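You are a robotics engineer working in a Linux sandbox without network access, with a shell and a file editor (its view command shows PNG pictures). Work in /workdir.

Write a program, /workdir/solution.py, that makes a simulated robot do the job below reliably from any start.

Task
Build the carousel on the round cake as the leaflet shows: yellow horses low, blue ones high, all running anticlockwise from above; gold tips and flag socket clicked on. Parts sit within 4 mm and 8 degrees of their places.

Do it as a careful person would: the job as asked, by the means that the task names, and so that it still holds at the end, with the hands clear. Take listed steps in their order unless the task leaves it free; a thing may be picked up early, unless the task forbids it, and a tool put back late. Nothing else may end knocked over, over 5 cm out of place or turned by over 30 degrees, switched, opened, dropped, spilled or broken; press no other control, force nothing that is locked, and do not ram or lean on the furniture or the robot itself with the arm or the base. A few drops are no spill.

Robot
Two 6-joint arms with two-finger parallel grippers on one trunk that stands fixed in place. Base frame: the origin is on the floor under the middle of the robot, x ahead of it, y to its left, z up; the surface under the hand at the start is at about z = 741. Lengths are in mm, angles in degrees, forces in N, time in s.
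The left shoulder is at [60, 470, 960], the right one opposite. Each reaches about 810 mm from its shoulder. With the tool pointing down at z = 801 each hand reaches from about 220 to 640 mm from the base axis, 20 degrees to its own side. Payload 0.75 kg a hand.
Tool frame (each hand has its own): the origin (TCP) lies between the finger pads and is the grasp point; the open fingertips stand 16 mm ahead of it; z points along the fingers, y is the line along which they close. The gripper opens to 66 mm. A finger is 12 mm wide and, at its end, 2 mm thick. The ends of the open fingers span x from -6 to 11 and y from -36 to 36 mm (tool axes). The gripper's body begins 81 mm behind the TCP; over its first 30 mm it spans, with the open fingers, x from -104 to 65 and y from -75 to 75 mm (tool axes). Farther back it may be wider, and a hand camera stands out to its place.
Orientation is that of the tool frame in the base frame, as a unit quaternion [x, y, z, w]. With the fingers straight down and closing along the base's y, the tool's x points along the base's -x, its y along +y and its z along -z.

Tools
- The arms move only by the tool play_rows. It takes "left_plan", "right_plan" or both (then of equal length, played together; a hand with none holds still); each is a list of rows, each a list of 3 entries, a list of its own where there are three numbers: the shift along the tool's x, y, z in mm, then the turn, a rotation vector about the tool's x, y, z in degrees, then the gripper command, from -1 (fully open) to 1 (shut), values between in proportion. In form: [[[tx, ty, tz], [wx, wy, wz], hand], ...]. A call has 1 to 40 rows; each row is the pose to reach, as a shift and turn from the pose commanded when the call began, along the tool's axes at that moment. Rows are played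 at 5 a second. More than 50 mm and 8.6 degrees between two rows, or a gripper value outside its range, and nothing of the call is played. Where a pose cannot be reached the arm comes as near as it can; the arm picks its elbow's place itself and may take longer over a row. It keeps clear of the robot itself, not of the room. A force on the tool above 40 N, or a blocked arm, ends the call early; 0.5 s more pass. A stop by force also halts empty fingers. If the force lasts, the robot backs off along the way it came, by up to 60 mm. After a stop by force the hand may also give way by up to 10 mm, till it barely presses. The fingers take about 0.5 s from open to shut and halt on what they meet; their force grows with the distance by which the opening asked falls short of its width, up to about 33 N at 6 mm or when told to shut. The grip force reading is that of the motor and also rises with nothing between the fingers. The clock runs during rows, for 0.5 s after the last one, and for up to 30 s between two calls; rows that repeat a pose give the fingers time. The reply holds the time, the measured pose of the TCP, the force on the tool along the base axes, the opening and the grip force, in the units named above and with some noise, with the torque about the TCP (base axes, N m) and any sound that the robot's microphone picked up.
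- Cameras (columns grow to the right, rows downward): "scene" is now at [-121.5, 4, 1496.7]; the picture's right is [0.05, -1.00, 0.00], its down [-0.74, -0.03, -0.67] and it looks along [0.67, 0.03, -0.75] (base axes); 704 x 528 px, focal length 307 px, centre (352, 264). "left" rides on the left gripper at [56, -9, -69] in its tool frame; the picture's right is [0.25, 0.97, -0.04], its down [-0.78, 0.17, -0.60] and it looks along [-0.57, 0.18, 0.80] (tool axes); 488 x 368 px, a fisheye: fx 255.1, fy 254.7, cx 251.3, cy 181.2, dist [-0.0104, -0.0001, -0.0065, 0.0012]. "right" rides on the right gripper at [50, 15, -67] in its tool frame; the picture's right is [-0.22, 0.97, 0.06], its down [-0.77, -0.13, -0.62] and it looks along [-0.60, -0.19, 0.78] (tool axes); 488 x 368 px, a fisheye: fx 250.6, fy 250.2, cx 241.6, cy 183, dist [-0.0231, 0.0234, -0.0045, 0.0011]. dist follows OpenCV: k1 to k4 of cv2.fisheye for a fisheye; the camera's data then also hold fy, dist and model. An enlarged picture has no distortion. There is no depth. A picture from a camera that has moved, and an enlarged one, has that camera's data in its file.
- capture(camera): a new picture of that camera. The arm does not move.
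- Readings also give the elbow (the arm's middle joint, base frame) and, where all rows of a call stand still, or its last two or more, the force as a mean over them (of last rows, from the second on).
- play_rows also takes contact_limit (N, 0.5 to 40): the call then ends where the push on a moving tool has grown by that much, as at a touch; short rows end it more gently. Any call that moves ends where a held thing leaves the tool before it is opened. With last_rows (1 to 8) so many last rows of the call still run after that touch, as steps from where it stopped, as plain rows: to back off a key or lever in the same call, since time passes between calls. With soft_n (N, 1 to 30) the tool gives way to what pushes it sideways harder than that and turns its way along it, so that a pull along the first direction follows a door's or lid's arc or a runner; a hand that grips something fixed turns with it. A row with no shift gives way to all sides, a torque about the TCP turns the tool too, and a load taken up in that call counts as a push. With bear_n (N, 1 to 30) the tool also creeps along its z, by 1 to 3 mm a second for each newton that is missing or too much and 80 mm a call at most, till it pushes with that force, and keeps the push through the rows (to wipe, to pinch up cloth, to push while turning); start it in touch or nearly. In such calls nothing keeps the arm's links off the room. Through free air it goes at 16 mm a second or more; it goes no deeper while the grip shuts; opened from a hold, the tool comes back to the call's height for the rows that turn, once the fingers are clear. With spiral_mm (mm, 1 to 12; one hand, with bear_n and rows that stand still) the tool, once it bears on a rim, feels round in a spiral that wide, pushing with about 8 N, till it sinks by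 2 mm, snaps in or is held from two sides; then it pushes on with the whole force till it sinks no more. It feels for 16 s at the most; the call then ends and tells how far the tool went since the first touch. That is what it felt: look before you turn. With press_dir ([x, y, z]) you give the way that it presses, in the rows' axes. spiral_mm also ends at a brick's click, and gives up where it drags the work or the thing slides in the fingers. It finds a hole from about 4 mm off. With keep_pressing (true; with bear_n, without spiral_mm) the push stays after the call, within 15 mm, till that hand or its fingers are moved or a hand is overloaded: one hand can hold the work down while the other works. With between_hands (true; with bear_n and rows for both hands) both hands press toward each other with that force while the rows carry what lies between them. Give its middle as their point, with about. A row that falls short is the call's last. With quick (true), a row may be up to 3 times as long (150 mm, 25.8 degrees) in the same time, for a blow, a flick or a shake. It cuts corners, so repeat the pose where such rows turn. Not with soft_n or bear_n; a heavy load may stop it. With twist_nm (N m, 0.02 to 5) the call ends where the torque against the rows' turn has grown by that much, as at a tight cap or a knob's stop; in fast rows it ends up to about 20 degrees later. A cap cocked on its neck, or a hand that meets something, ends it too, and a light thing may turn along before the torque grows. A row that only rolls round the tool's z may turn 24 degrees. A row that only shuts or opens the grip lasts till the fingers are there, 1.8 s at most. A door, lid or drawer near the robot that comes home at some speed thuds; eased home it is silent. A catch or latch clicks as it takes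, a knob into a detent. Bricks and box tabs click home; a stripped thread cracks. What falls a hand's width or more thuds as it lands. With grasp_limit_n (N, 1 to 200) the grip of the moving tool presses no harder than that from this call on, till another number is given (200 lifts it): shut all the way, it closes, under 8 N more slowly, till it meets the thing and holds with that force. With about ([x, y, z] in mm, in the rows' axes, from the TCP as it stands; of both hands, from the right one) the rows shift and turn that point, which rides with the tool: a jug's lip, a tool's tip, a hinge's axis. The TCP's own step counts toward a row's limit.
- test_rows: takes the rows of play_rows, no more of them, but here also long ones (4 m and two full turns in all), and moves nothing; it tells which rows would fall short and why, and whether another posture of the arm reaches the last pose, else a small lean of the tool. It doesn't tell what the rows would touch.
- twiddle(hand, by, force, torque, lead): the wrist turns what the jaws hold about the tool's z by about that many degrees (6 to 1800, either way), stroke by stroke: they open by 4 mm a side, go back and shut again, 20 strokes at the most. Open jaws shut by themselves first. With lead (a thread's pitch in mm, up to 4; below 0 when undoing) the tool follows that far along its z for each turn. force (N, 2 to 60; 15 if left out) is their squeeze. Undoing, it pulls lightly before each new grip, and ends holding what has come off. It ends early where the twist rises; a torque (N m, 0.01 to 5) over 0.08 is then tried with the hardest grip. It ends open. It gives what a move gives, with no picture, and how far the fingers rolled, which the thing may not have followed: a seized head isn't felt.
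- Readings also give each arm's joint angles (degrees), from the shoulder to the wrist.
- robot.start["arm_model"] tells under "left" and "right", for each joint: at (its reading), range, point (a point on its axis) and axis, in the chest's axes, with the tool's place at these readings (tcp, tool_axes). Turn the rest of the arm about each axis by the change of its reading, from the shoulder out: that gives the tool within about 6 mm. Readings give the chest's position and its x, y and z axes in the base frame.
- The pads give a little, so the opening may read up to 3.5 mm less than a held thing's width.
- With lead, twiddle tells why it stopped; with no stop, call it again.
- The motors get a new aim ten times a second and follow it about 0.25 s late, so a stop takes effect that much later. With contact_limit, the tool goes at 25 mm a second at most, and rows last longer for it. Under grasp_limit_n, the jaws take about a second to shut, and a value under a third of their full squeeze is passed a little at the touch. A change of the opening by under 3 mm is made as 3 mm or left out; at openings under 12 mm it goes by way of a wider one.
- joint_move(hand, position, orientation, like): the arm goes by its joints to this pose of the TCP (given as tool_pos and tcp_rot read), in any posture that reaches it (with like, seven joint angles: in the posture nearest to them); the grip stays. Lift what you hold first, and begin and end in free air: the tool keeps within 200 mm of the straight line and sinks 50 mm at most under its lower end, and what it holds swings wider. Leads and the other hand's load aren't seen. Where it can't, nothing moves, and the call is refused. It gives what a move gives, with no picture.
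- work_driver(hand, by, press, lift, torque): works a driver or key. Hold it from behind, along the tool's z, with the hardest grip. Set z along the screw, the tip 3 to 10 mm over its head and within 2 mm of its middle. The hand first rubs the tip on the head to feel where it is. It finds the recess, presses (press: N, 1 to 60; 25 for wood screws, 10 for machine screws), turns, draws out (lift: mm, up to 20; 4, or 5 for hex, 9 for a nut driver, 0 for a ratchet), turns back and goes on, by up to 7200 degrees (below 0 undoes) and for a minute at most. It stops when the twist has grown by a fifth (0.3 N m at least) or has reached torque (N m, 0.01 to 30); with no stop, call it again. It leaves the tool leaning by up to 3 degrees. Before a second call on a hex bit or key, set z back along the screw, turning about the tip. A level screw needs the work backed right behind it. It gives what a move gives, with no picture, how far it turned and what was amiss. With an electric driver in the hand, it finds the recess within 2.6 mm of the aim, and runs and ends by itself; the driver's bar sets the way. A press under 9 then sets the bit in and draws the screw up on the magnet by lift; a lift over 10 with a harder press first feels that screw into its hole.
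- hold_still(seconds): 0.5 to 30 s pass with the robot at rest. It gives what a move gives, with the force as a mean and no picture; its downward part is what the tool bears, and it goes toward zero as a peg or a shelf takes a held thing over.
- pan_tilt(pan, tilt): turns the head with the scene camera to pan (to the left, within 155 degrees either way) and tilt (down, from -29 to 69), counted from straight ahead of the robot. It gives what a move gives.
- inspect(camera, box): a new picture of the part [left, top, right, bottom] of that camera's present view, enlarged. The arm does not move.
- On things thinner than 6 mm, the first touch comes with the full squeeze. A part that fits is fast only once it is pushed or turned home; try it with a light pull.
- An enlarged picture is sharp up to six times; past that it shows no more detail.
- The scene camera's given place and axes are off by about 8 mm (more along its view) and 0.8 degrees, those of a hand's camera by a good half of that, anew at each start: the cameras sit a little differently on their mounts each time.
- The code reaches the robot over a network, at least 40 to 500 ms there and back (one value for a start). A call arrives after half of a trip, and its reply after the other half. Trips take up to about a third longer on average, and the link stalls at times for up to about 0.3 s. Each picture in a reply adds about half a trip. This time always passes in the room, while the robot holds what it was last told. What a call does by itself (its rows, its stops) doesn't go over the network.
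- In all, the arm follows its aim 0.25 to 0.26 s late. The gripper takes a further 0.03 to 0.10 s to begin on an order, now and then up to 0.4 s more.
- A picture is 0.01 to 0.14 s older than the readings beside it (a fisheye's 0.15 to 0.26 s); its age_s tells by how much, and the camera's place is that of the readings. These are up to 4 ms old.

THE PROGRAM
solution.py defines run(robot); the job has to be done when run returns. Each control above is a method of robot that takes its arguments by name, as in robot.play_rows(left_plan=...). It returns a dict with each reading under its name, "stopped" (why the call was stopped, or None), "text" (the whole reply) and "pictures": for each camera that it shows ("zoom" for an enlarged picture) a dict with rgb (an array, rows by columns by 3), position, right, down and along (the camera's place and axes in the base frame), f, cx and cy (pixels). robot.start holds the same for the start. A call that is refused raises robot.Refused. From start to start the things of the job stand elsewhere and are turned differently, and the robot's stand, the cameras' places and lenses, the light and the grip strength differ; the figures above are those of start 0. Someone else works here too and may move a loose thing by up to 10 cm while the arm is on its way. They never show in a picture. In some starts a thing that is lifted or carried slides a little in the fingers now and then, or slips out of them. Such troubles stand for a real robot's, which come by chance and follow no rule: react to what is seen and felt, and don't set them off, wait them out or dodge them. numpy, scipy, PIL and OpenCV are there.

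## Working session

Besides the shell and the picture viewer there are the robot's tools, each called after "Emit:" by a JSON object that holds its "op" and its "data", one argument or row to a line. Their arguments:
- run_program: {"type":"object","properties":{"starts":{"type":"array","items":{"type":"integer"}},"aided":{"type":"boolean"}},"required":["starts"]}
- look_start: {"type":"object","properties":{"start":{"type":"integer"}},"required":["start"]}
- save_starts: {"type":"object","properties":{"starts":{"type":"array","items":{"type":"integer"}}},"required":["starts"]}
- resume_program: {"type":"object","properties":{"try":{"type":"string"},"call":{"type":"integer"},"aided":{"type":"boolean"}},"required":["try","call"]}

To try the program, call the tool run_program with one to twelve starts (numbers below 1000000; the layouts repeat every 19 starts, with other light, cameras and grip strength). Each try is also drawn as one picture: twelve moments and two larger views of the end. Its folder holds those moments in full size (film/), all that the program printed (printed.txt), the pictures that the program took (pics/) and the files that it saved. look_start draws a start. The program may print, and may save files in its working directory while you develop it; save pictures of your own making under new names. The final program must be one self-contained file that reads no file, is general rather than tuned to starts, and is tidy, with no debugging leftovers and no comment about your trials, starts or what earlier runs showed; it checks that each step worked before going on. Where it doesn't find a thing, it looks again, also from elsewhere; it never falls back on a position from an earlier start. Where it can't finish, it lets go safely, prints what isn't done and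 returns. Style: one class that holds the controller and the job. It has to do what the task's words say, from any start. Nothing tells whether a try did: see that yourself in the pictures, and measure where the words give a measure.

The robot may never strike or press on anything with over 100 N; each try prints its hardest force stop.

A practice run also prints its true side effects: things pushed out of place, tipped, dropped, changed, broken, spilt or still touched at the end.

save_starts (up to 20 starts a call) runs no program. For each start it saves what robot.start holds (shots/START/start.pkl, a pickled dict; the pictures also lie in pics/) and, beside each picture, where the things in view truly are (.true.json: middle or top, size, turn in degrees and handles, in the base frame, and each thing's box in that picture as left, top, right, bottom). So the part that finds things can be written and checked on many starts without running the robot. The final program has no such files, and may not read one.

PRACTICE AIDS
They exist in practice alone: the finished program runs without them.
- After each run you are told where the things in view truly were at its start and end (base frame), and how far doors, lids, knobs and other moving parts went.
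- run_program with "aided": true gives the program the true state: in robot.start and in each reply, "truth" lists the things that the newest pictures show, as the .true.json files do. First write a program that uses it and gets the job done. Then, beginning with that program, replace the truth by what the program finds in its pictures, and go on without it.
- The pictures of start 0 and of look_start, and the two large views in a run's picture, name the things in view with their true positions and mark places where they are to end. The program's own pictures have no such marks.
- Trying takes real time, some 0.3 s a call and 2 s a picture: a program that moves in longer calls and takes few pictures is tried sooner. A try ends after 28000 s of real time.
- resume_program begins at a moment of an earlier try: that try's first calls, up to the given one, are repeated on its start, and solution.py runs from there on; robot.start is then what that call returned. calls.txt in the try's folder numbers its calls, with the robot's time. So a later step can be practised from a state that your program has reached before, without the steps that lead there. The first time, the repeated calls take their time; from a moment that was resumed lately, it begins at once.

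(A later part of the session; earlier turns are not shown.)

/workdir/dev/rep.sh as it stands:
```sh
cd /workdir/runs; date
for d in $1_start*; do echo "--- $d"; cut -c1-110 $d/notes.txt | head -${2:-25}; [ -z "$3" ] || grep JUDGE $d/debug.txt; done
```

```bash
cd /workdir; cat src/a_geom.py src/b_pics.py
```

```text
"""Builds the carousel on the cake with two soft arms, guided by their cameras."""
from itertools import product
from types import SimpleNamespace as Record

import cv2
import numpy as np
from numpy.linalg import inv, norm
from scipy import ndimage
from scipy.optimize import least_squares, linear_sum_assignment
from scipy.spatial import ConvexHull
from scipy.spatial.distance import cdist
from scipy.spatial.transform import Rotation


def require(condition, trouble):
    if not condition:
        raise RuntimeError(trouble)


def without(things, *left_out):
    return [thing for thing in things if not any(thing is other for other in left_out)]


# ---------------------------------------------------------------- poses (4 x 4; mm, degrees)

UP = np.array([0.0, 0.0, 1.0])


def pose(axes=np.eye(3), place=(0, 0, 0)):
    T = np.eye(4)
    T[:3, :3], T[:3, 3] = axes, place
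    return T


def shift(x=0.0, y=0.0, z=0.0):
    return pose(place=(x, y, z))


def turn(axis, angle):
    i, j = {"x": (1, 2), "y": (2, 0), "z": (0, 1)}[axis]
    c, s = np.cos(np.radians(angle)), np.sin(np.radians(angle))
    T = np.eye(4)
    T[i, i], T[i, j], T[j, i], T[j, j] = c, -s, s, c
    return T


def apply(T, points):
    return np.asarray(points, float) @ T[:3, :3].T + T[:3, 3]


def nudged(T, step):
    """T shifted by step[:3] and turned about its own origin by step[3:], in the outer frame."""
    return pose(Rotation.from_rotvec(step[3:], degrees=True).as_matrix() @ T[:3, :3], T[:3, 3] + step[:3])


def difference(A, B):
    """The step that nudges B onto A."""
    return np.r_[A[:3, 3] - B[:3, 3], Rotation.from_matrix(A[:3, :3] @ B[:3, :3].T).as_rotvec(degrees=True)]


def unit(v):
    return v / (norm(v, axis=-1, keepdims=True) + 1e-12)


def frame(z, x):
    """The rotation whose z axis is z and whose x axis is nearest to x."""
    z = unit(np.asarray(z, float))
    y = unit(np.cross(z, x))
    return pose(np.column_stack([np.cross(y, z), y, z]))


def bearing(v):
    return np.degrees(np.arctan2(v[1], v[0]))


def wrapped(angle, period=360):
    return (angle + period / 2) % period - period / 2


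def circle(radius, z, angles):
    a = np.radians(angles)
    return np.stack(np.broadcast_arrays(radius * np.cos(a), radius * np.sin(a), z), -1)


# ---------------------------------------------------------------- the arms

HANDS = ("left", "right")
SHOULDER = {"left": np.array([60, 470, 960.0]), "right": np.array([60, -470, 960.0])}
JOINT_SIGN = {"left": np.array([-1, 1, 1, -1, 1, -1.0]), "right": np.ones(6)}
UPPER_ARM, FOREARM, WRIST_TO_TCP, ELBOW_BEND = 305.85, 300.0, 199.75, 11.227
JOINT_LOW = np.array([-120, -85, 24, -165, 10, -170])
JOINT_HIGH = np.array([120, 67, 165, 165, 121, 170])
FRICTION = np.array([0.27, 0.58, 0.62, 0.24, 0.17, 0.37])
STIFFNESS = np.radians([70, 228, 235, 50, 95, 10])  # N m per degree
PARKED = np.array([0, -35, 110, 0, 100, 0.0])


def links(hand, q):
    """The frames at the shoulder, the elbow, the wrist and the TCP."""
    shoulder = shift(*SHOULDER[hand]) @ turn("z", q[0])
    elbow = shoulder @ turn("y", q[1] + ELBOW_BEND) @ shift(z=UPPER_ARM) @ turn("y", q[2] - ELBOW_BEND)
    wrist = elbow @ shift(z=FOREARM) @ turn("z", q[3])
    return shoulder, elbow, wrist, wrist @ turn("y", q[4]) @ shift(z=WRIST_TO_TCP) @ turn("z", q[5])


def tool_pose(hand, q):
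    return links(hand, q)[3]


def jacobian(hand, q):
    """The tool's step for one degree of each joint."""
    shoulder, elbow, wrist, tool = links(hand, q)
    joints = [(shoulder, 2), (shoulder, 1), (elbow, 1), (wrist, 2), (wrist, 1), (tool, 2)]
    axes = np.array([T[:3, i] for T, i in joints])
    levers = np.array([tool[:3, 3] - T[:3, 3] for T, _ in joints])
    return np.c_[np.radians(np.cross(axes, levers)), axes].T


def joints_for(hand, T):
    """The joint angles for a tool pose; beyond its reach the arm is stretched out."""
    w = T[:3, 3] - T[:3, 2] * WRIST_TO_TCP - SHOULDER[hand]
    fold = np.arccos(np.clip((w @ w - UPPER_ARM ** 2 - FOREARM ** 2) / (2 * UPPER_ARM * FOREARM), -1, 1))
    lean = np.arctan2(np.hypot(w[0], w[1]), w[2]) - np.arctan2(FOREARM * np.sin(fold), UPPER_ARM + FOREARM * np.cos(fold))
    M = (turn("z", bearing(w)) @ turn("y", np.degrees(lean + fold))).T @ T
    wrist = np.arctan2(M[1, 2], M[0, 2]), np.arccos(np.clip(M[2, 2], -1, 1)), np.arctan2(M[2, 1], -M[2, 0])
    return np.degrees([np.arctan2(w[1], w[0]), lean, fold, *wrist]) + [0, -ELBOW_BEND, ELBOW_BEND, 0, 0, 0]


def joint_room(q):
    """How many degrees the tightest joint is from the end of its working range; those of a stretched elbow count half."""
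    return min(((q - JOINT_LOW) * [1, 1, 0.5, 1, 1, 1]).min(), (JOINT_HIGH - q).min())


def sag(hand, q):
    """How far the arm's own weight turns each joint beyond its command."""
    shoulder, elbow, wrist, tool = links(hand, q)
    out = shoulder[:3, 0]
    upper, fore, tip = np.sin(np.radians(q[1] + ELBOW_BEND)), elbow[:3, 2] @ out, tool[:3, 2] @ out
    moment = np.cross(tool[:3, 2] - 0.2 * tool[:3, 0], -UP)
    return np.array([0, 0.85 * upper + 0.6 * fore + 0.25 * tip, 0.55 * fore + 0.33 * tip,
                     0.6 * moment @ wrist[:3, 2], 0.5 * moment @ wrist[:3, 1], 0])


# What parts the readings from the truth: joint offsets, joint gains, flex, lean of the base, set of the hand.
FLAW_SPREAD = np.r_[1, 0.7, 0.7, 2, 1.2, 2, [0.3] * 6, 0.1, 0.3, 0.3, [0.7] * 3, [0.3] * 3]


def true_pose(hand, q, flaws):
    bent = q + flaws[:6] + flaws[6:12] * np.radians(q - [0, 0, 90, 0, 70, 0]) + flaws[12] * sag(hand, q)
    base = shift(*SHOULDER[hand]) @ turn("x", flaws[13]) @ turn("y", flaws[14]) @ shift(*-SHOULDER[hand])
    return base @ tool_pose(hand, bent) @ nudged(np.eye(4), flaws[15:])


JOINT_PLAY = np.array([0.1, 0.08, 0.08, 0.25, 0.08, 0.25])
# Views of the cake for the calibration: swing from the line of the shoulder, dip, distance, roll.
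CALIBRATION_VIEWS = [(0, 45, 380, 0), (0, 35, 450, 0), (-25, 40, 420, -50), (-25, 48, 370, 40), (0, 50, 340, 110), (25, 45, 370, 60),
                     (25, 40, 400, -30), (0, 50, 340, -90), (-30, 45, 290, 0), (0, 42, 240, 0), (30, 45, 290, 0)]


# ---------------------------------------------------------------- pictures

def tones_of(rgb):
    """Log red/green, log blue/green and log brightness: the first two hardly change with the shade."""
    log = np.log(rgb)
    return np.stack([log[..., 0] - log[..., 1], log[..., 2] - log[..., 1], np.log(rgb.mean(-1))], -1)


def make_view(picture, T, balance=1.0):
    """A pinhole picture, white-balanced, with the pose T of its camera."""
    rgb = (cv2.GaussianBlur(np.asarray(picture["rgb"], np.float32), (0, 0), 0.7) + 4) * np.float32(balance)
    return Record(rgb=rgb, tones=tones_of(rgb), T=T, f=picture["f"], size=np.array(rgb.shape[1::-1]),
                  centre=np.array([picture["cx"], picture["cy"]]) - 0.5)


def camera_pose(picture):
    axes = np.column_stack([picture["right"], picture["down"], picture["along"]])
    return pose(Rotation.from_matrix(axes).as_matrix(), picture["position"])


def project(view, points, T=None):
    X = apply(inv(view.T if T is None else T), points)
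    return view.centre + view.f * X[..., :2] / np.maximum(X[..., 2:], 1)


def on_level(view, pixels, z):
    """The points at height z that lie behind these pixels."""
    xy = (np.asarray(pixels, float) - view.centre) / view.f
    rays = np.concatenate([xy, np.ones_like(xy[..., :1])], -1) @ view.T[:3, :3].T
    return view.T[:3, 3] + rays * (z - view.T[2, 3]) / np.minimum(rays[..., 2:], -1e-3)


def in_picture(view, pixels, border=0):
    return np.all((pixels > border) & (pixels < view.size - 1 - border), -1)


def sample(image, pixels):
    return cv2.remap(image, np.asarray(pixels, np.float32), None, cv2.INTER_LINEAR, borderMode=cv2.BORDER_REPLICATE)


def patch(reach, step):
    """A square grid of points in the x-y plane."""
    a = np.arange(-round(reach / step), round(reach / step) + 1) * step
    return np.dstack([*np.meshgrid(a, a), np.zeros((len(a), len(a)))])


def band_mean(image, inner, outer, step):
    """For every grid point, the mean over the ring between two radii around it."""
    r = norm(patch(outer + step, step), axis=2)
    kernel = np.clip((outer - r) / step + 0.5, 0, 1) * np.clip((r - inner) / step + 0.5, 0, 1)
    return cv2.filter2D(image, -1, (kernel / kernel.sum()).astype(np.float32))


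def crest(values, index):
    """Where the parabola through a peak and its two neighbours has its top, counted from the peak."""
    a, b, c = (np.take_along_axis(values, np.expand_dims(index + k, -1), -1)[..., 0] for k in (-1, 0, 1))
    return np.clip(0.5 * (c - a) / np.maximum(2 * b - a - c, 1e-9), -0.5, 0.5)


# ---------------------------------------------------------------- the cake (origin: middle of its top)

CAKE_HEIGHT, BOARD_HEIGHT, POLE_CIRCLE, CANOPY_DISC = 70.5, 24.4, 62.0, 5.7
RINGS = circle(POLE_CIRCLE, 0.0, np.arange(4) * 90)
DOTS = circle(97.8, np.tile([-21, -34.4], 16), np.arange(32) * 11.25)


def ring_response(tones, step):
    return band_mean(tones[..., 0], 4.4, 6.3, step) - band_mean(tones[..., 0], 6.9, 8.8, step)


def find_rings(view, cake, scale):
    """The pixels of the four ringed holes, in the order of RINGS, from a rough pose of the cake."""
    grid = patch(170, 1)
    pixels = project(view, apply(cake, grid * scale))
    tones = sample(view.tones, pixels)
    dark = band_mean(tones[..., 2], 4.4, 8, 1) - band_mean(tones[..., 2], -1, 2.5, 1)
    around = band_mean(tones[..., 0], 8, 16, 1)
    mint = np.clip((np.median(around) - around) / (np.median(around) - np.percentile(around, 5)), 0, 1)
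    rings = np.minimum(ring_response(tones, 1) + 0.03, 0.4 * dark) * mint * in_picture(view, pixels)
    rows, columns = np.nonzero((rings == ndimage.maximum_filter(rings, 15)) & (rings > 0.03))
    strongest = np.argsort(-rings[rows, columns])[:12]
    spots = grid[rows, columns][strongest] @ [1, 1j, 0]
    corners, worst_gap = None, 14
    for a, b in product(spots, spots):
        if 74 < abs(b - a) < 102:
            square = np.array([a, b, b + 1j * (b - a), a + 1j * (b - a)])
            gaps = abs(square[:, None] - spots)
            if gaps.min(1).max() < worst_gap:
                worst_gap = gaps.min(1).max()
                corners = np.roll(gaps.argmin(1), -np.argmax((square - square.mean()).real))
    return None if corners is None else pixels[rows, columns][strongest[corners]]


def find_marks(view, cake, scale):
    """The rings and pink dots that lie near where the cake's pose puts them: their model points and pixels."""
    step = 0.4
    grid = patch(14, step)
    near = norm(grid, axis=2) < 4.5
    eye = apply(inv(cake), view.T[:3, 3]) / scale
    facing = np.sum(unit(eye - DOTS) * unit(DOTS * [1, 1, 0]), 1) > 0.3
    points, pixels = [], []
    for point in np.r_[RINGS, DOTS[facing]]:
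        plane = np.eye(4) if point[2] == 0 else frame(eye - point, UP)
        T = cake @ shift(*point * scale) @ plane
        tones = sample(view.tones, project(view, apply(T, grid * scale)))
        response = ring_response(tones, step) if point[2] == 0 else (
            band_mean(tones[..., 0], -1, 2, step) - band_mean(tones[..., 0], 2.4, 4, step)) / 2
        row, column = np.unravel_index(np.argmax(response * near), near.shape)
        spot = grid[row, column] + step * np.array([crest(response[row], column), crest(response[:, column], row), 0])
        pixel = project(view, apply(T, spot * scale))
        if response[row, column] > 0.04 and norm(spot) < 4 and in_picture(view, pixel, 8):
            points.append(point)
            pixels.append(pixel)
    return np.reshape(points, (-1, 3)), np.reshape(pixels, (-1, 2))


def sight_cake(view, cake, scale):
    """The cake's marks in a picture whose camera pose is only roughly known, and the pose that they imply."""
    points, pixels = RINGS, find_rings(view, cake, scale)
    if pixels is None:
        return None

    def misfit(step):
        return (project(view, apply(nudged(cake, step), points * scale)) - pixels).ravel()

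    step = np.zeros(6)
    for again in (True, True, False):
        step = least_squares(lambda s: np.r_[misfit(s) * 3, s[3:5] / 4], step, loss="soft_l1").x
        if again:
            points, pixels = find_marks(view, nudged(cake, step), scale)
    good = norm(misfit(step).reshape(-1, 2), axis=1) < 0.7
    return Record(view=view, points=points[good], pixels=pixels[good], cake=nudged(cake, step)) if good.sum() >= 7 else None
```

```bash
cd /workdir; cat src/m_ctl.py src/n_travel.py
```

```text
class Carousel:
    """The controller of both arms, and the job."""

    def __init__(self, robot):
        self.robot = robot
        self.arms = [Record(hand=hand, flaws=np.zeros(len(FLAW_SPREAD)), trim=np.zeros(6), friction=0.9 * FRICTION,
                            bias=np.zeros(6), grip=-1.0, held=None, grasp=None, hold=None) for hand in HANDS]
        self.lenses = dict(robot.start["pictures"])
        self.balance = dict.fromkeys(self.lenses, 1.0)
        self.scale, self.clicked, self.setbacks, self.last_hold = 1.02, False, 0, Record(cost=0)
        self.parts, self.lost, self.seats = [], [], []
        self.take_readings(robot.start)
        for arm in self.arms:
            arm.mount = inv(arm.T) @ camera_pose(self.lenses[arm.hand])

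    # ------------------------------------------------------------ moving

    def take_readings(self, reply):
        """Notes where the arms are; the joint angles are sharpened with the reading of the tool's pose."""
        self.reply = reply
        self.clicked |= any(sound in str(reply.get("heard")) for sound in ("snap", "click"))
        weights = np.repeat([1 / 0.3, 1 / 0.07], 3)
        for arm in self.arms:
            q = np.delete(reply[f"{arm.hand}_joint angles"], 2) * JOINT_SIGN[arm.hand]
            T = pose(Rotation.from_quat(reply[f"{arm.hand}_tcp_rot"]).as_matrix(), reply[f"{arm.hand}_tool_pos"])
            J = jacobian(arm.hand, q) * weights[:, None]
            arm.q = q + np.linalg.solve(J.T @ J + np.eye(6) / 0.035 ** 2, J.T @ (weights * difference(T, tool_pose(arm.hand, q))))
            arm.T = nudged(true_pose(arm.hand, arm.q, arm.flaws), arm.bias)
            arm.opening = reply[f"{arm.hand}_grip_width"]
            if arm.held:
                arm.held.T = arm.T @ arm.grasp

    @staticmethod
    def reading_for(arm, T):
        """The joint readings at which the tool truly has the pose T."""
        q = joints_for(arm.hand, T) - arm.flaws[:6]
        for _ in range(3):
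            J = jacobian(arm.hand, q)
            q = q + np.linalg.solve(J.T @ J + 0.002 * np.eye(6), J.T @ difference(T, true_pose(arm.hand, q, arm.flaws)))
        return q

    def play(self, arm, commands, **options):
        """Plays joint commands as rows, dividing the long ones."""
        path = [arm.command]
        for command in commands:
            lengths = [(jacobian(arm.hand, q) @ (command - path[-1])).reshape(2, 3) for q in np.linspace(path[-1], command, 5)]
            path.extend(np.linspace(path[-1], command, int((norm(lengths, axis=2) / [36, 6.5]).max()) + 2)[1:])
        for first in range(1, len(path), 40):
            batch = path[first:first + 40]
            back = inv(tool_pose(arm.hand, arm.command))
            steps = [difference(back @ tool_pose(arm.hand, q), np.eye(4)) for q in batch]
            rows = [[step[:3].tolist(), step[3:].tolist(), arm.grip] for step in steps]
            self.take_readings(self.robot.play_rows(**{f"{arm.hand}_plan": rows}, **options))
            arm.command = arm.q if self.reply["stopped"] else batch[-1]
            if arm.held and arm.opening < 1:
                part, arm.held = arm.held, None
                self.lose(part)
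                raise RuntimeError(f"the {part.kind} slipped out of the fingers")
            require(not self.reply["stopped"], self.reply["stopped"])

    @staticmethod
    def command_for(arm, q, direction):
        """The command that brings the joints to q against their sag and their friction."""
        return q - sag(arm.hand, q) + arm.trim + arm.friction * direction

    def glide(self, arm, postures):
        """Runs through the postures without stopping."""
        commands = [self.command_for(arm, goal, np.clip((goal - q) / 0.1, -1, 1)) for q, goal in zip([arm.q, *postures], postures)]
        self.play(arm, commands + 2 * commands[-1:])

    def step(self, arm, T, learn=True, stride=6.0):
        """A straight move to the pose T. What is left over teaches the controller the joints' sag and friction."""
        way = difference(T, arm.T)
        count = max(2, int(max(norm(way[:3]) / stride, norm(way[3:]) / 3)) + 1)
        postures = [arm.q] + [self.reading_for(arm, nudged(nudged(arm.T, way * k / count), -arm.bias)) for k in range(1, count + 1)]
        commands = []
        for k, q in enumerate(postures[1:]):
            direction = np.clip((q - postures[max(k - 5, 0)]) / [0.05, 0.08, 0.14, 0.14, 0.14, 0.2], -1, 1)
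            commands.append(self.command_for(arm, q, direction))
        self.play(arm, commands + 2 * commands[-1:])
        if learn:
            short = np.clip(postures[-1] - arm.q, -0.5, 0.5)
            arm.trim = np.clip(arm.trim + 0.2 * short, -0.6, 0.6)
            arm.friction = np.clip(arm.friction + 0.08 * short * direction, 0.5 * FRICTION, 1.5 * FRICTION)

    def press(self, arm):
        """Pushes straight down, harder and harder until something clicks, and lets up again."""
        start, J, across = arm.q, jacobian(arm.hand, arm.q)[:3], np.zeros(2)
        for force in range(6, 34, 3):
            drift = J[:2] @ (arm.q - start)
            if self.clicked or norm(drift) > 8 or norm(self.reply[f"{arm.hand}_contact_force"]) > 35:
                break
            across = np.clip(across - 0.8 * drift, -5, 5)
            command = start - sag(arm.hand, start) + np.degrees([*across, -force] @ J) / 1000 / STIFFNESS
            self.play(arm, [(arm.command + command) / 2] + [command] * 3)
        self.play(arm, np.linspace(arm.command, arm.q - sag(arm.hand, arm.q), 5))

    def park(self, arm):
        T = tool_pose(arm.hand, PARKED)
        self.take_readings(self.robot.joint_move(
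            hand=arm.hand, position=T[:3, 3].tolist(), orientation=Rotation.from_matrix(T[:3, :3]).as_quat().tolist(),
            like=np.insert(PARKED * JOINT_SIGN[arm.hand], 2, 0).tolist()))
        arm.command = PARKED

    def open_to(self, arm, opening, **options):
        before, arm.grip = arm.grip, float(np.clip(1 - opening / 33, -1, 1))
        if arm.grip != before:
            self.play(arm, [arm.command] * 4, **options)

    # ------------------------------------------------------------ cameras

    def camera(self, arm):
        return arm.T @ arm.mount if arm else self.scene_camera

    def shoot(self, arm, points, border):
        """An enlarged view of the points and so many mm around them, by an arm's camera or (None) the head's."""
        name, T = arm.hand if arm else "scene", self.camera(arm)
        lens = self.lenses[name]
        X = apply(inv(T), np.reshape(points, (-1, 3)))
        off_axis = np.arctan2(norm(X[:, :2], axis=1), X[:, 2])
        X, off_axis = X[off_axis < 1], off_axis[off_axis < 1]
        if len(X) == 0:
            return None
        pixels = [lens["cx"], lens["cy"]] + lens["f"] * unit(X[:, :2]) * (off_axis if arm else np.tan(off_axis))[:, None]
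        pad = lens["f"] * border / norm(X, axis=1, keepdims=True)
        size, aspect = np.array(lens["rgb"].shape[1::-1]), np.array([1, 1] if arm else [4 / 3, 1])
        low, high = np.clip([(pixels - pad).min(0), (pixels + pad).max(0)], 0, size)
        half = aspect * np.clip(((high - low) / aspect).max(), size[0] / aspect[0] / 6, size[1] - 2) / 2
        middle = np.clip((low + high) / 2, half + 0.5, size - half - 0.5)
        picture = self.robot.inspect(camera=name, box=np.r_[middle - half, middle + half].tolist())["pictures"]["zoom"]
        return make_view(picture, T, self.balance[name])

    def observe(self, eyes, bodies, freedoms, points, border):
        """Fits the bodies to new pictures of the points, and learns from them where the hands are.

        Gives the quality of each body's outline in each picture."""
        views = [self.shoot(eye, points, border) for eye in eyes]
        hands = [self.hand_body(arm) for arm in self.arms]
        freedoms = freedoms + [freedom([view], view.T, 0.3, 0) for eye, view in zip(eyes, views) if view and not eye]
        for arm, hand in zip(self.arms, hands):
            riders = [arm.held] + [view for eye, view in zip(eyes, views) if eye is arm]
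            freedoms.append(freedom([hand, *filter(None, riders)], arm.T, 1.0, 0.25))
        pairs = [(view, body) for body in bodies for view in views if view]
        traces, _ = fit_outlines(pairs, freedoms, [self.cake, *self.boards, *self.pegs, *self.parts, *hands])
        for arm, hand in zip(self.arms, hands):
            arm.T, arm.bias = hand.T, difference(hand.T, true_pose(arm.hand, arm.q, arm.flaws))
            if arm.held:
                arm.grasp = inv(arm.T) @ arm.held.T
        qualities = iter(trace.quality for trace in traces)
        return np.array([[next(qualities) if view else 0.0 for view in views] for _ in bodies])

    @staticmethod
    def looking(arm, target, azimuth, dip, distance, roll=0):
        """The tool pose from which the hand's camera sees the target clear of the fingers."""
        along = circle(np.cos(np.radians(dip)), -np.sin(np.radians(dip)), azimuth)
        axes = frame(along, -UP) @ turn("z", roll) @ frame([-0.35, 0, 0.94], [1, 0, 0]).T
        return shift(*target - distance * along) @ axes @ shift(*-arm.mount[:3, 3])

    # ------------------------------------------------------------ calibration

    def search_cake(self):
        """Tries the greenest spots on the table until one shows the cake's holes."""
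        wide = make_view(self.robot.capture(camera="scene")["pictures"]["scene"], self.scene_camera)
        places = patch(330, 6) + [520, 0, 812]
        green = -band_mean(sample(wide.tones[..., 0], project(wide, places)), -6, 95, 6)
        peaks = green == ndimage.maximum_filter(green, 21)
        for place in places[peaks][np.argsort(-green[peaks])][:4]:
            for border in (150, 190):
                sight = sight_cake(self.shoot(None, place - 10 * UP, border), shift(*place), self.scale)
                if sight:
                    return sight
        return None

    def set_balance(self, name, sight):
        """White balance from the mint of the cake's top."""
        top = apply(sight.cake, circle(np.array([[30], [45], [78]]), 0.0, np.arange(0, 360, 6)))
        tones = np.median(sample(sight.view.tones, project(sight.view, top)), (0, 1))
        self.balance[name] = self.balance[name] * np.exp([-0.26 - tones[0], 0, -0.02 - tones[1]])

    def find_fingers(self, arm):
        """Fits the camera's place on the hand to the outline of the fingers."""
        given, pairs = arm.mount, []
        for opening in (40, 12, 66):
            self.open_to(arm, opening)
            view = self.shoot(arm, apply(arm.T, [(2, -opening / 2, 8), (2, opening / 2, 8)]), 16 if pairs else 24)
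            view.T = arm.mount
            pairs.append((view, Record(T=np.eye(4), pieces=finger_shape(arm.opening))))
            free = freedom([view for view, _ in pairs], arm.mount, 4 if len(pairs) == 1 else 1, 0.15)
            traces, _ = fit_outlines(pairs, [free], [])
            arm.mount = view.T
        if np.mean([trace.quality for trace in traces]) > 0.6:
            return True
        arm.mount = given
        return False

    def solve_calibration(self, sights):
        """Finds the cake's pose and size, the head camera's pose and the arms' flaws that explain all sights."""
        count = len(FLAW_SPREAD)
        spread = np.r_[50, 50, 50, 10, 0.025, 6, 6, 6, 0.6, 0.6, 0.6, FLAW_SPREAD, FLAW_SPREAD]
        rough = shift(*sights[0].cake[:3, 3]) @ turn("z", bearing(sights[0].cake[:, 0]))

        def unpack(x):
            x = x * spread
            return (nudged(rough, np.r_[x[:3], 0, 0, x[3]]), 1.02 + x[4], nudged(sights[0].view.T, x[5:11]),
                    dict(zip(HANDS, x[11:].reshape(2, count))))

        def misfit(sight, state, play=0):
            cake, scale, head, flaws = state
            arm = sight.arm
            T = true_pose(arm.hand, sight.q + play, flaws[arm.hand]) @ arm.mount if arm else head
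            return (project(sight.view, apply(cake, sight.points * scale), T) - sight.pixels).ravel()

        def misfits(x):
            state = unpack(x)
            return np.concatenate([W @ misfit(sight, state) for W, sight in zip(whiteners, sights)] + [x])

        first, whiteners = unpack(np.zeros(len(spread))), []
        for sight in sights:
            J = np.array([misfit(sight, first, play) - misfit(sight, first) for play in np.diag(JOINT_PLAY)])
            whiteners.append(inv(np.linalg.cholesky(J.T @ J + 0.13 ** 2 * np.eye(J.shape[1]))))
        self.cake.T, self.scale, self.scene_camera, flaws = unpack(
            least_squares(misfits, np.zeros(len(spread)), loss="soft_l1", f_scale=3, ftol=1e-4).x)
        for arm in self.arms:
            arm.flaws = flaws[arm.hand]
        self.take_readings(self.reply)

    def calibrate(self):
        """Looks at the cake with the head and, from many postures, with each hand."""
        for arm in self.arms:
            self.park(arm)
        for pan, tilt in ((0, 50), (6, 46), (-6, 54)):
            self.robot.pan_tilt(pan=pan, tilt=tilt)
            self.scene_camera = camera_pose(self.robot.capture(camera="scene")["pictures"]["scene"])
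            sights = [self.search_cake()]
            if sights[0]:
                break
        else:
            raise RuntimeError("the cake was not found")
        sights[0].arm = None
        self.set_balance("scene", sights[0])
        self.cake = Record(T=shift(*sights[0].cake[:3, 3]) @ turn("z", bearing(sights[0].cake[:, 0])))
        middle = self.cake.T[:3, 3]
        for arm, side in zip(self.arms, (-1, 1)):
            fingers_found, before = False, len(sights)
            for swing, dip, distance, roll in CALIBRATION_VIEWS:
                T = self.looking(arm, middle, bearing(middle - SHOULDER[arm.hand]) + side * swing, dip, distance, side * roll)
                q = joints_for(arm.hand, T)
                if joint_room(q) < 0:
                    continue
                self.glide(arm, [q])
                fingers_found = fingers_found or self.find_fingers(arm)
                sight = sight_cake(self.shoot(arm, middle - 20 * UP, 145), self.cake.T, self.scale)
                if sight:
                    sight.arm, sight.q = arm, arm.q
                    sights.append(sight)
            if not fingers_found or len(sights) < before + 4:
                raise RuntimeError(f"the {arm.hand} camera could not be calibrated")
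            self.set_balance(arm.hand, sights[before])
            self.glide(arm, [PARKED])
        self.solve_calibration(sights)

    # ------------------------------------------------------------ travelling

    def hand_body(self, arm):
        return Record(T=arm.T, pieces=finger_shape(arm.opening) + arm.palm)

    def finger_points(self, opening):
        one = self.finger_skin + [0, opening / 2, 0]
        return np.r_[one, one * [1, -1, 1]]

    def other(self, arm):
        return self.arms[arm is self.arms[0]]

    def space(self, left_out=(), for_fingers=False):
        """The maps of free space, leaving out what is held and the given parts. Fingers may come close to the ground."""
        things = without(self.parts + self.pegs, *left_out, *(arm.held for arm in self.arms))
        if for_fingers:
            return np.maximum(with_margins(height_map(things, 0)), self.ground[..., None] - 1.5)
        return with_margins(height_map(things, self.ground))

    def arm_points(self, arm, q):
        _, elbow, wrist, _ = links(arm.hand, q)
        return np.r_[apply(true_pose(arm.hand, q, arm.flaws), self.moving_points(arm)[::13]), np.linspace(elbow[:3, 3], wrist[:3, 3], 10)]

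    def gap_between_arms(self, arm, q, other_q):
        return cdist(self.arm_points(arm, q), self.arm_points(self.other(arm), other_q)).min()

    def moving_points(self, arm):
        """The skin of the hand and of what it holds, in the tool's frame."""
        points = np.r_[arm.palm_skin, self.finger_points(arm.opening)]
        return np.r_[points, apply(arm.grasp, self.skins[arm.held.kind])] if arm.held else points

    def route(self, arm, goal):
        """Postures that lead to the goal: up as far as needed, across, and down."""
        maps, points, other = self.space(), self.moving_points(arm), self.other(arm).q
        least_gap = min(ARM_GAP, self.gap_between_arms(arm, arm.q, other)) - 8

        def room(q):
            return clearance(maps, apply(true_pose(arm.hand, q, arm.flaws), points))

        def apart(q):
            return self.gap_between_arms(arm, q, other) > least_gap

        def ladder(q):
            rungs, T = [q], tool_pose(arm.hand, q)
            for height in range(20, 300, 20):
                rung = np.clip(joints_for(arm.hand, shift(z=height) @ T), np.minimum(JOINT_LOW, q), np.maximum(JOINT_HIGH, q))
                if abs(rung - rungs[-1]).max() > 30 or room(rung) < min(room(q), 6) or not apart(rung):
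                    break
                rungs.append(rung)
            return rungs

        up, down = ladder(arm.q), ladder(goal)
        choices = sorted(product(range(len(up)), range(len(down))), key=sum)
        for margin, by_way_of in product((13.5, 9), ([], [PARKED])):
            for i, j in choices:
                corners = [up[i], *by_way_of, down[j]]
                way = np.concatenate([np.linspace(a, b, int(max(abs(b - a) / [1.2, 1.2, 1.5, 4, 4, 6])) + 2)
                                      for a, b in zip(corners, corners[1:])])
                if all(room(q) >= margin for q in [*corners, *way[::6], *way]) and all(map(apart, [goal, *way[::2]])):
                    return up[1:i + 1] + by_way_of + down[j::-1]
        return None

    def travel(self, arm, goal):
        arm.bias = np.zeros(6)
        way = self.route(arm, goal)
        require(way, f"the {arm.hand} arm found no free way")
        self.glide(arm, way)
        require(abs(arm.q - goal).max() < 4, f"the {arm.hand} arm did not arrive")

    def withdraw(self, arm):
        """Lifts the hand straight up until it is clear of everything."""
        maps, points = self.space(), apply(arm.T, self.moving_points(arm))
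        rise = 0
        while clearance(maps, points + rise * UP) < 9 and joint_room(joints_for(arm.hand, shift(z=rise + 5) @ arm.T)) > -3:
            rise += 5
        if rise:
            self.step(arm, shift(z=rise) @ arm.T, learn=False, stride=8)

    def clear_hands(self):
        """Takes both arms out of the work and out of the head's view."""
        for arm in self.arms:
            self.withdraw(arm)
        for arm in sorted(self.arms, key=lambda arm: self.route(arm, PARKED) is None):
            if arm.command is not PARKED:
                way = self.route(arm, PARKED)
                require(way, f"the {arm.hand} arm found no way back")
                arm.bias = np.zeros(6)
                self.glide(arm, way)
                self.park(arm)

    def build_models(self):
        self.shapes = {kind: resized(pieces, self.scale) for kind, pieces in SHAPES.items()}
        self.skins = {kind: skin(pieces, 4) for kind, pieces in self.shapes.items()}
        self.middles = {kind: (points.min(0) + points.max(0)) / 2 for kind, points in self.skins.items()}
        self.holds = {kind: holds_of(kind, self.scale) for kind in KIT}
        self.finger_skin = skin(finger_shape(0)[1:], 5)
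        for arm in self.arms:
            arm.palm = palm_shape(arm.mount)
            arm.palm_skin = skin(arm.palm, 8)
        self.cake.pieces = resized(CAKE_SHAPE, self.scale)
        self.table = self.cake.T[2, 3] - CAKE_HEIGHT * self.scale
```

```bash
cd /workdir; cat src/o_survey.py; cat dev/w.py; cat dev/sf.py dev/sm.py
```

```text
    # ------------------------------------------------------------ finding the loose parts

    def new_part(self, kind, T, mouth=None):
        """A loose part; mouth is that of the hole which it stands in."""
        return Record(kind=kind, pieces=self.shapes[kind], T=T, mouth=mouth, seated=False)

    def middle(self, part):
        return apply(part.T, self.middles[part.kind])

    def points_of(self, part):
        return apply(part.T, self.skins[part.kind])

    def lose(self, part):
        self.parts = without(self.parts, part)
        self.lost.append(part)

    def looseness(self, part, slack=1):
        """How a part may be off: it has play in its seat, it leans in its hole, or it is shifted on its floor."""
        yaw = 1.5 if part.kind == "canopy" else 0 if is_upright(part.T) and is_round(part.kind) else 12 if part.kind == "flag" else 6
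        if part.seated:
            pivot = shift(*part.T[:2, 3], max(part.T[2, 3], self.cake.T[2, 3] - 15))
            return freedom([part], pivot, (0.8, 0.8, 2 * slack), (1.5, 1.5, yaw * slack))
        if part.mouth is not None:
            return freedom([part], part.mouth, (1.2, 1.2, 0.4), (2.5, 2.5, yaw))
        return freedom([part], shift(*self.middle(part)), (1.5 * slack, 1.5 * slack, 0.2), (0, 0, yaw * slack))

    def map_ground(self):
        """Maps the floors that parts can rest on, and the ground: all fixed things that the hands keep off."""
        discs = [Record(T=part.T, pieces=part.pieces[:1]) for part in self.parts if part.kind == "canopy" and part.seated]
        self.floor = height_map([*self.boards, self.cake, *discs], self.table)
        self.levels = [self.top_of(thing)[2] for thing in (*discs, self.cake, self.boards[0])]
        backdrop = height_map([Record(T=shift(*self.cake.T[:2, 3], self.table), pieces=BACKDROP_SHAPE)], 0)
        backdrop[cv2.dilate(height_map(self.boards, 0), np.ones((41, 41))) > 0] = 0
        fixed = [Record(T=np.eye(4), pieces=STAND_SHAPE + SIDES_SHAPE), *self.boards, self.cake]
        self.ground = height_map(fixed, np.maximum(backdrop, self.table))

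    def floor_behind(self, view, pixel):
        """The height of the floor under a thing that is seen at this pixel; None if that is out of bounds."""
        for level in self.levels + [self.table]:
            cell = tuple(cells_of(on_level(view, pixel, level + 10)))
            if self.floor[cell] > level - 3:
                return level if self.ground[cell] < level + 20 else None

    def find_boards(self):
        """Finds the two wooden boards and enters them, with their pegs, in the map of the ground."""
        level = self.table + BOARD_HEIGHT * self.scale
        wide = make_view(self.robot.capture(camera="scene")["pictures"]["scene"], self.scene_camera, self.balance["scene"])
        boards, pegs = [], []
        for side, peg_places in zip((1, -1), BOARD_PEGS):
            places = patch(400, 4) + [470, self.cake.T[1, 3] + 320 * side, level]
            tones = sample(wide.tones, project(wide, places))
            wood = np.maximum(share_of("wood", tones), share_of("pink", tones))
            guesses = []
            for yaw in range(-48, 50, 3):
                beyond = (abs(apply(turn("z", -yaw), patch(210, 4))[..., :2]) - BOARD_SHAPE[0].points[:, :2].max(0) * self.scale).max(2)
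                response = cv2.filter2D(wood, -1, np.float32(beyond < 0) * 2 - (beyond < 20))[45:-45, 45:-45]
                guesses.append((response.max(), yaw, places[45:-45, 45:-45].reshape(-1, 3)[response.argmax()]))
            _, yaw, place = max(guesses, key=lambda guess: guess[0])
            board = Record(T=shift(*place) @ turn("z", yaw), pieces=resized(BOARD_SHAPE, self.scale))
            view = self.shoot(None, apply(board.T, board.pieces[0].points), 30)
            traces, _ = fit_outlines([(view, board)], [freedom([board], board.T, (8, 8, 0.1), (0, 0, 2.5))], [self.cake, *self.parts])
            require(traces[0].quality > 0.4, "a board with parts was not found")
            boards.append(board)
            pegs += [Record(T=board.T @ shift(x * self.scale, y * self.scale), pieces=[lathe("wood", (2.3, 0), (2.3, height))])
                     for x, y, height in peg_places]
        self.boards, self.pegs = boards, pegs
        self.map_ground()

    def holes(self):
        """For every hole in the boards, the kind of part that it is for and the pose of its mouth."""
        return [(kind, board.T @ shift(x * self.scale, y * self.scale))
                for board, holes in zip(self.boards, BOARD_HOLES) for kind, x, y in holes]

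    def rests(self, kind, lying, yaw_step):
        """The ways in which a part may rest on a floor at height zero."""
        if kind in (("canopy",) if lying else ("pole", "column", "flag")):
            return []
        sides = [0] if not lying else [90] if is_round(kind) else [90, -90]
        turns = [turn("z", yaw) @ turn("x", side) for yaw in range(0, 1 if is_round(kind) and not lying else 360, yaw_step) for side in sides]
        return [shift(z=-apply(T, self.skins[kind])[:, 2].min()) @ T for T in turns]

    def turn_canopy(self, view, canopy):
        """Turns the canopy's model so that its four holes lie on the dark spots, and its x axis on a white stripe."""
        def tones_at(radius, z, angles):
            return sample(view.tones, project(view, apply(canopy.T, circle(radius, z, angles) * self.scale)))

        brightness = np.median(tones_at(POLE_CIRCLE, CANOPY_DISC, np.arange(360).reshape(4, 90))[..., 2], 0)
        yaw = np.argmin(ndimage.uniform_filter1d(brightness, 7, mode="wrap"))
        pinkness = share_of("pink", tones_at(36, 13.0, yaw + np.arange(0, 360, 30).reshape(6, 2))).mean(0)
        canopy.T = canopy.T @ turn("z", yaw + 90 * np.argmin(pinkness))

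    def spot_in_hole(self, view, kind, mouth):
        best = None
        for yaw in range(0, 1 if is_round(kind) else 360, 45):
            part = self.new_part(kind, mouth @ shift(z=-BOARD_HOLE_DEPTH * self.scale) @ turn("z", yaw), mouth)
            part.quality = fit_outlines([(view, part)], [self.looseness(part)], self.boards + self.parts)[0][0].quality
            if part.quality > (best.quality if best else 0.55):
                best = part
        return best

    def guesses(self, view, kind, lying):
        """Rough poses for a kind of part, one for each blot of its colour that no known thing explains."""
        colour = next((piece.colour for piece in self.shapes[kind] if piece.colour in HUES), "pink")
        share = np.float32(np.max([share_of(c, view.tones) for c in {colour, NEIGHBOUR_HUES.get(colour, colour)}], 0))
        if HUES[colour][0] < -45:
            wood = np.minimum(cv2.medianBlur(np.uint8(share * 255), 101) / np.float32(255), 0.55)
            share = np.clip((share - wood) / (1 - wood), 0, 1)
        for known in self.parts:
            share *= 1 - cv2.dilate(silhouette(view, known, lambda piece: 1), np.ones((3, 3), np.uint8))
        blots = cv2.morphologyEx(np.uint8(cv2.blur(share, (5, 5)) > 0.4), cv2.MORPH_CLOSE, np.ones([25 if kind == "column" else 1] * 2))
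        _, _, stats, centres = cv2.connectedComponentsWithStats(blots)
        rests = self.rests(kind, lying, 4 if kind in ("pole", "column") else 10)
        for (*_, width, height, area), centre in sorted(zip(stats[1:], centres[1:]), key=lambda blot: -blot[0][4])[:10]:
            floor = self.floor_behind(view, centre)
            if area < 40 or floor is None or not rests:
                continue
            options = []
            for rest in rests:
                offset = apply(rest, self.middles[kind])
                part = self.new_part(kind, shift(*on_level(view, centre, floor + offset[2]) - offset) @ rest)
                part.likeness, moved = best_overlay(view, share, part, colour, int(max(width, height) / 2) + 4)
                part.T = shift(*on_level(view, centre + moved, floor + offset[2]) - offset) @ rest
                options.append(part)
            part = max(options, key=lambda option: option.likeness)
            part.likeness -= 0.12 * sum(lost.kind == kind and norm(difference(lost.T, part.T)[:3]) < 6 for lost in self.lost)
            if part.likeness > 0.4:
                if kind in LOOKALIKES:
                    hue = np.median(bearing(view.tones[silhouette(view, part, lambda piece: 1) > 0].T))
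                    part.likeness -= 0.06 * np.clip((HUES[colour][0] - hue) * (1 if colour == "orange" else -1), 0, 15)
                yield part

    def spot(self, views, kind, also_lying):
        """The guesses whose outlines are borne out, the best first, as many as are missing."""
        guesses = [(part, view) for view in views for lying in range(1 + also_lying) for part in self.guesses(view, kind, lying)]
        guesses = sorted(guesses, key=lambda guess: -guess[0].likeness)[:(self.missing(kind) + 3) * (1 + also_lying)]
        for part, view in guesses:
            for _ in range(1 + (kind == "canopy")):
                if kind == "canopy":
                    self.turn_canopy(view, part)
                part.quality = fit_outlines([(view, part)], [self.looseness(part)], [self.cake, *self.parts])[0][0].quality
        found = []
        for part, _ in sorted(guesses, key=lambda guess: -guess[0].likeness - guess[0].quality / 2 - 0.05 * is_upright(guess[0].T)):
            if part.quality > 0.55 and all(norm(self.middle(part) - self.middle(known)) > 10 for known in self.parts + found):
                found.append(part)
        return found[:self.missing(kind)]

    def follow_cake(self):
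        """Looks whether the cake has been shifted; what stands on it and the seats go along."""
        view = self.shoot(None, self.cake.T[:3, 3] + 20 * UP, 150)
        points, pixels = find_marks(view, self.cake.T, self.scale)
        require(len(points) >= 5, "the cake is not where it was")

        def moved(step):
            return nudged(self.cake.T, np.r_[step[:2], 0, 0, 0, step[2]])

        step = least_squares(lambda s: 3 * (project(view, apply(moved(s), points * self.scale)) - pixels).ravel(), np.zeros(3), loss="soft_l1").x
        motion = moved(step) @ inv(self.cake.T)
        riders = [seat.part for seat in self.seats if seat.part] + [seat.guide.part for seat in self.seats[:5]]
        for thing in [self.cake, *self.seats, *riders]:
            thing.T = motion @ thing.T
        self.map_ground()

    def missing(self, kind):
        return KIT[kind] - sum(part.kind == kind for part in self.parts)

    def loose(self, kind):
        return [part for part in self.parts if part.kind == kind and not part.seated]

    def survey(self):
        """Checks that the loose parts are where they were, and looks on the boards for those that are missing."""
        views = [self.shoot(None, apply(board.T, np.r_[board.pieces[0].points, [(110, 0, 130)]]), 20) for board in self.boards]
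        for part in [part for part in self.parts if not part.seated]:
            points = self.points_of(part)
            view = next((view for view in views if in_picture(view, project(view, points)).all()), None) or self.shoot(None, points, 60)
            trace = fit_outlines([(view, part)], [self.looseness(part)], [self.cake, *self.boards, *self.parts])[0][0]
            if trace.quality < 0.45 and trace.count >= 12:
                self.lose(part)
        for kind, mouth in self.holes():
            if self.missing(kind) and all(norm((part.T - mouth)[:2, 3]) > 8 for part in self.parts):
                self.parts += filter(None, [self.spot_in_hole(views[kind != "pole"], kind, mouth)])
        for kind in filter(self.missing, KIT):
            self.parts += self.spot(views, kind, any(part.kind == kind for part in self.lost))

    def search(self, kind):
        """Looks for missing parts all over the table: with the head and then, if none is at hand, with the hands."""
        middle = np.r_[self.cake.T[:2, 3], self.table + 30]
        last = next((part.T[:3, 3] for part in self.lost[::-1] if part.kind == kind), middle)
        places = sorted((middle + (x, y, 0) for x, y in product((-90, 90), range(-500, 501, 200))), key=lambda place: norm(place - last))
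        for place in [np.r_[last[:2], middle[2]], *places]:
            if self.missing(kind):
                self.parts += self.spot([self.shoot(None, place, 150)], kind, True)
        if not self.loose(kind):
            self.find_boards()
            self.survey()
        for place in places:
            arm = self.arms[int(place[1] < 0)]
            post = None if self.loose(kind) else self.lookout(arm, place, 100, dip=56)
            if post is not None:
                self.open_to(arm, 66)
                self.travel(arm, post)
                self.parts += self.spot([self.shoot(arm, place, 140)], kind, True)
                self.clear_hands()

import os; os.environ["OMP_NUM_THREADS"]=os.environ["OPENBLAS_NUM_THREADS"]="1"
import sys,glob,pickle,cv2,time
from PIL import Image
_s=''.join(open(f).read() for f in sorted(glob.glob('/workdir/src/[a-y]_*.py'))); open('/workdir/tmp/all.py','w').write(_s); exec(compile(_s,'/workdir/tmp/all.py','exec'))
if os.path.exists('/workdir/tmp/a.png') and not os.environ.get('KEEP'):
    try: os.remove('/workdir/tmp/a.png')
    except OSError: pass
np.set_printoptions(precision=2,suppress=True,linewidth=200)
def load(run): return pickle.load(open(sorted(glob.glob(f'/workdir/runs/{run}/log.pkl'))[-1],'rb'))
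def old(s): return load(('009' if s<29 else '010')+f'_start{s}')
def pic(r): return list(r['pictures'].values())[0]
def thing(r,name): return [t for t in r['truth'] if name in t['name']]
def grid(ims,out='/workdir/tmp/a.png',cols=3,scale=1.0):
    ims=[Image.fromarray(np.uint8(np.clip(i,0,255))).convert('RGB') for i in ims]
    w=max(i.width for i in ims);h=max(i.height for i in ims)
    M=Image.new('RGB',(w*cols,h*((len(ims)+cols-1)//cols)))
    for k,i in enumerate(ims): M.paste(i,((k%cols)*w,(k//cols)*h))
    if scale!=1: M=M.resize((int(M.width*scale),int(M.height*scale)),Image.LANCZOS)
    M.save(out)
def qread(r,h):
    q=np.delete(r[h+'_joint angles'],2)*JOINT_SIGN[h]
    T=pose(Rotation.from_quat(r[h+'_tcp_rot']).as_matrix(),r[h+'_tool_pos'])
    W=np.array([1/.3]*3+[1/.07]*3); J=jacobian(h,q)*W[:,None]
    return q+np.linalg.solve(J.T@J+np.eye(6)/.035**2,J.T@(W*difference(T,tool_pose(h,q))))
def draw(view,traces,k=1,gain=None):
    im=view.rgb*(gain or 150/np.percentile(view.rgb,80)); im=cv2.resize(np.uint8(np.clip(im,0,255)),None,fx=k,fy=k,interpolation=cv2.INTER_CUBIC)
    for t in traces:
        if t.view is not view or not len(t.points): continue
        px=project(view,apply(t.body.T,t.points))
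        for p,w in zip(px,getattr(t,'weights',np.zeros(len(px)))): cv2.circle(im,tuple(np.int32(((p+.5)*k-.5)*8)),6,(0,255,0) if w>.5 else (255,0,0),-1,cv2.LINE_AA,3)
    return im
def sdist(view,T,pieces,px,Tc=None):
    ds=[]
    for p in pieces:
        c=project(view,apply(T,p.points),Tc); l=cv2.convexHull(c.astype(np.float32),returnPoints=False)[:,0]
        n=unit((c[np.roll(l,-1)]-c[l])[:,::-1]*[1,-1]); ds.append((px@n.T-np.sum(n*c[l],1)).max(1))
    return np.min(ds,0)
def edge_px(t):
    px=project(t.view,apply(t.body.T,t.points)); return (px-misfit_of(t)[:,None]*t.normals)[t.weights>.5]
def plot(series,w=1400,h=170,tick=.5):
    im=np.full((h,w,3),255,np.uint8); lo=min(np.min(s) for s in series); hi=max(np.max(s) for s in series)+1e-6
    Y=lambda v:h-5-(np.array(v)-lo)/(hi-lo)*(h-10)
    for g in np.arange(np.ceil(lo/tick)*tick,hi,tick): im[int(Y(g))]=215; cv2.putText(im,f'{g:.1f}',(0,int(Y(g))),0,.35,(0,0,0))
    for s,c in zip(series,[(0,0,0),(0,0,255),(255,90,90),(0,160,0)]):
        P=np.int32(np.c_[np.linspace(30,w-5,len(s)),Y(s)]); cv2.polylines(im,[P],False,c,1,cv2.LINE_AA)
        for p in P: cv2.circle(im,tuple(p),2,c,-1)
    im[-1]=0; return im
def rect(v,T,xs,zs,k,facing=True,y=0,tick=5,gain=None):
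    if facing:
        e=apply(inv(T),v.T[:3,3]); T=T@turn('z',bearing(e)+90)
    X,Z=np.meshgrid(np.arange(xs[0],xs[1],1/k),np.arange(zs[1],zs[0],-1/k))
    im=sample(v.rgb,project(v,apply(T,np.dstack([X,0*X+y,Z])))); im=np.uint8(np.clip(im*(gain or 170/np.percentile(im,85)),0,255)); o=im.copy()
    for g in range(-200,200,tick):
        u=int(round((g-xs[0])*k)); w=int(round((zs[1]-g)*k))
        if 0<=u<im.shape[1]: o[::3,u]=(0,255,255); cv2.putText(o,str(g),(u+1,10),0,.35,(0,0,255))
        if 0<=w<im.shape[0]: o[w,::3]=(0,255,255); cv2.putText(o,str(g),(0,w-1),0,.35,(0,0,255))
    return o
def refit(k):
    pairs,fr,ot,kw=pickle.loads(k['blob']); vs=list({id(v):v for v,_ in pairs}.values())
    for v in vs: n=make_view(dict(v.raw,rgb=cv2.imdecode(v.raw['jpg'],1)) if 'jpg' in v.raw else v.raw,v.T,v.balance); v.rgb,v.tones=n.rgb,n.tones
    return vs,pairs,fr,ot,kw
def upright(v,im): return np.rot90(im,2) if v.T[2,1]>0 else im
def rdir(run): return sorted(glob.glob(f'/workdir/runs/*{run}' if 'start' in str(run) else f'/workdir/runs/*_start{run}'))[-1]
def fits(run,sel):
    for n in sel:
        f=f'{rdir(run)}/fit_{n:04d}.pkl'
        if os.path.exists(f): yield pickle.load(open(f,'rb'))
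def load(run): return pickle.load(open(rdir(run)+'/log.pkl','rb'))
def state(run,n):
    c=Carousel.__new__(Carousel); c.__dict__.update(pickle.load(open(f'{rdir(run)}/state_{n}.pkl','rb'))); return c
# show fits: sf.py run from to [scale]
from w import *
ims=[]; sel=eval(sys.argv[2])
for k in fits(sys.argv[1],sel):
    if 1:
        vs,pairs,fr,ot,kw=refit(k); tr=fit_outlines(pairs,fr,ot,**kw)[0]; print(k['n'],[(getattr(t.body,'kind','?'),t.count,round(float(t.quality),2)) for t in tr])
        for v in vs:
            im=np.ascontiguousarray(upright(v,draw(v,tr))); im=cv2.resize(im,(488,488*im.shape[0]//im.shape[1])); cv2.putText(im,str(k['n']),(5,20),0,.7,(255,0,255),2); ims.append(im)
grid(ims,cols=int(sys.argv[4]) if len(sys.argv)>4 else 4,scale=float(sys.argv[3]) if len(sys.argv)>3 else .6)
# several runs: sm.py scale cols run:calls ...
from w import *
ims=[]
for a in sys.argv[3:]:
    run,sel=a.split(':')
    for k in fits(run,eval('['+sel+']')):
        vs,pairs,fr,ot,kw=refit(k); tr=fit_outlines(pairs,fr,ot,**kw)[0]; print(run,k['n'],[(getattr(t.body,'kind','?'),t.count,round(float(t.quality),2)) for t in tr])
        for v in vs:
            im=np.ascontiguousarray(upright(v,draw(v,tr))); im=cv2.resize(im,(488,488*im.shape[0]//im.shape[1])); cv2.putText(im,f"{run} {k['n']}",(5,20),0,.7,(255,0,255),2); ims.append(im)
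grid(ims,cols=int(sys.argv[2]),scale=float(sys.argv[1]))
```

```bash
cd /workdir; sh dev/rep.sh 028 0 1; ls runs/028_start43 runs/028_start43/pics | head -60
```

```text
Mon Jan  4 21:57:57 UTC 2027
--- 028_start42
 JUDGE colu r1 a-31 z89 t0 | pole r61 a1 z71 t1 | hors r61 a-1 z68 t0 y-1 | pole r62 a1 z71 t1 | spac r60 a1 z49 t0 | hors r62 a0 z87 t0 y3 | pole r60 a1 z71 t1 | spac r61 a-0 z39 t0 | hors r62 a1 z68 t0 y1 | pole r62 a0 z71 t1 | spac r62 a0 z49 t0 | hors r60 a1 z87 t0 y5 | cano r1 a14 z144 t0 y1 | flag r3 a-13 z208 t4 y1 | tip r62 a0 z141 t0
--- 028_start43
 JUDGE 
--- 028_start44
 JUDGE colu r0 a-26 z92 t0 | pole r64 a2 z73 t1
--- 028_start45
 JUDGE colu r0 a36 z91 t0 | pole r63 a1 z72 t1 | spac r63 a1 z40 t0 | hors r63 a0 z69 t0 y1 | pole r63 a1 z72 t2 | spac r62 a1 z50 t0 | hors r62 a1 z89 t0 y5 | pole r62 a0 z72 t0 | spac r63 a0 z40 t0 | hors r63 a1 z69 t0 y-1 | pole r62 a-1 z72 t0 | spac r63 a0 z50 t0 | hors r63 a0 z89 t0 y3 | cano r1 a36 z147 t0 y1
--- 028_start47
 JUDGE colu r0 a8 z93 t0 | pole r64 a1 z74 t1 | spac r64 a-0 z42 t0 | hors r64 a1 z71 t0 y0 | pole r64 a2 z74 t2 | spac r64 a1 z51 t0 | hors r65 a-0 z91 t0 y1 | pole r65 a-0 z74 t0 | spac r64 a1 z42 t0 | hors r64 a-1 z71 t0 y-1 | pole r64 a1 z74 t1 | spac r65 a-0 z51 t0 | hors r64 a1 z91 t0 y4 | cano r0 a8 z151 t0 y2 | flag r4 a42 z218 t5 y0
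--- 028_start48
 JUDGE colu r0 a-41 z92 t0 | pole r63 a-0 z73 t0 | spac r64 a0 z40 t0 | hors r64 a-1 z70 t0 y-1 | pole r65 a-0 z73 t1 | spac r65 a-0 z50 t0 | hors r64 a0 z90 t0 y1 | pole r64 a0 z73 t0 | spac r65 a0 z40 t0 | hors r64 a0 z70 t0 y0 | pole r63 a-0 z73 t1 | spac r64 a0 z50 t0 | hors r64 a-1 z90 t0 y1 | cano r1 a-41 z149 t0 y0 | flag r4 a-41 z215 t4 y3
runs/028_start43:
calls.txt
debug.txt
film
film.png
log.pkl
notes.txt
pics
printed.txt
solution.py

runs/028_start43/pics:
000_left.json
000_left.png
000_right.json
000_right.png
000_scene.json
000_scene.png
005_scene.json
005_scene.png
006_scene.json
006_scene.png
007_zoom.json
007_zoom.png
008_zoom.json
008_zoom.png
009_zoom.json
009_zoom.png
010_zoom.json
010_zoom.png
011_zoom.json
011_zoom.png
012_zoom.json
012_zoom.png
013_zoom.json
013_zoom.png
014_zoom.json
014_zoom.png
017_scene.json
017_scene.png
018_scene.json
018_scene.png
019_zoom.json
019_zoom.png
020_zoom.json
020_zoom.png
021_zoom.json
021_zoom.png
022_zoom.json
022_zoom.png
023_zoom.json
023_zoom.png
024_zoom.json
024_zoom.png
025_zoom.json
025_zoom.png
026_zoom.json
026_zoom.png
029_scene.json
029_scene.png
```

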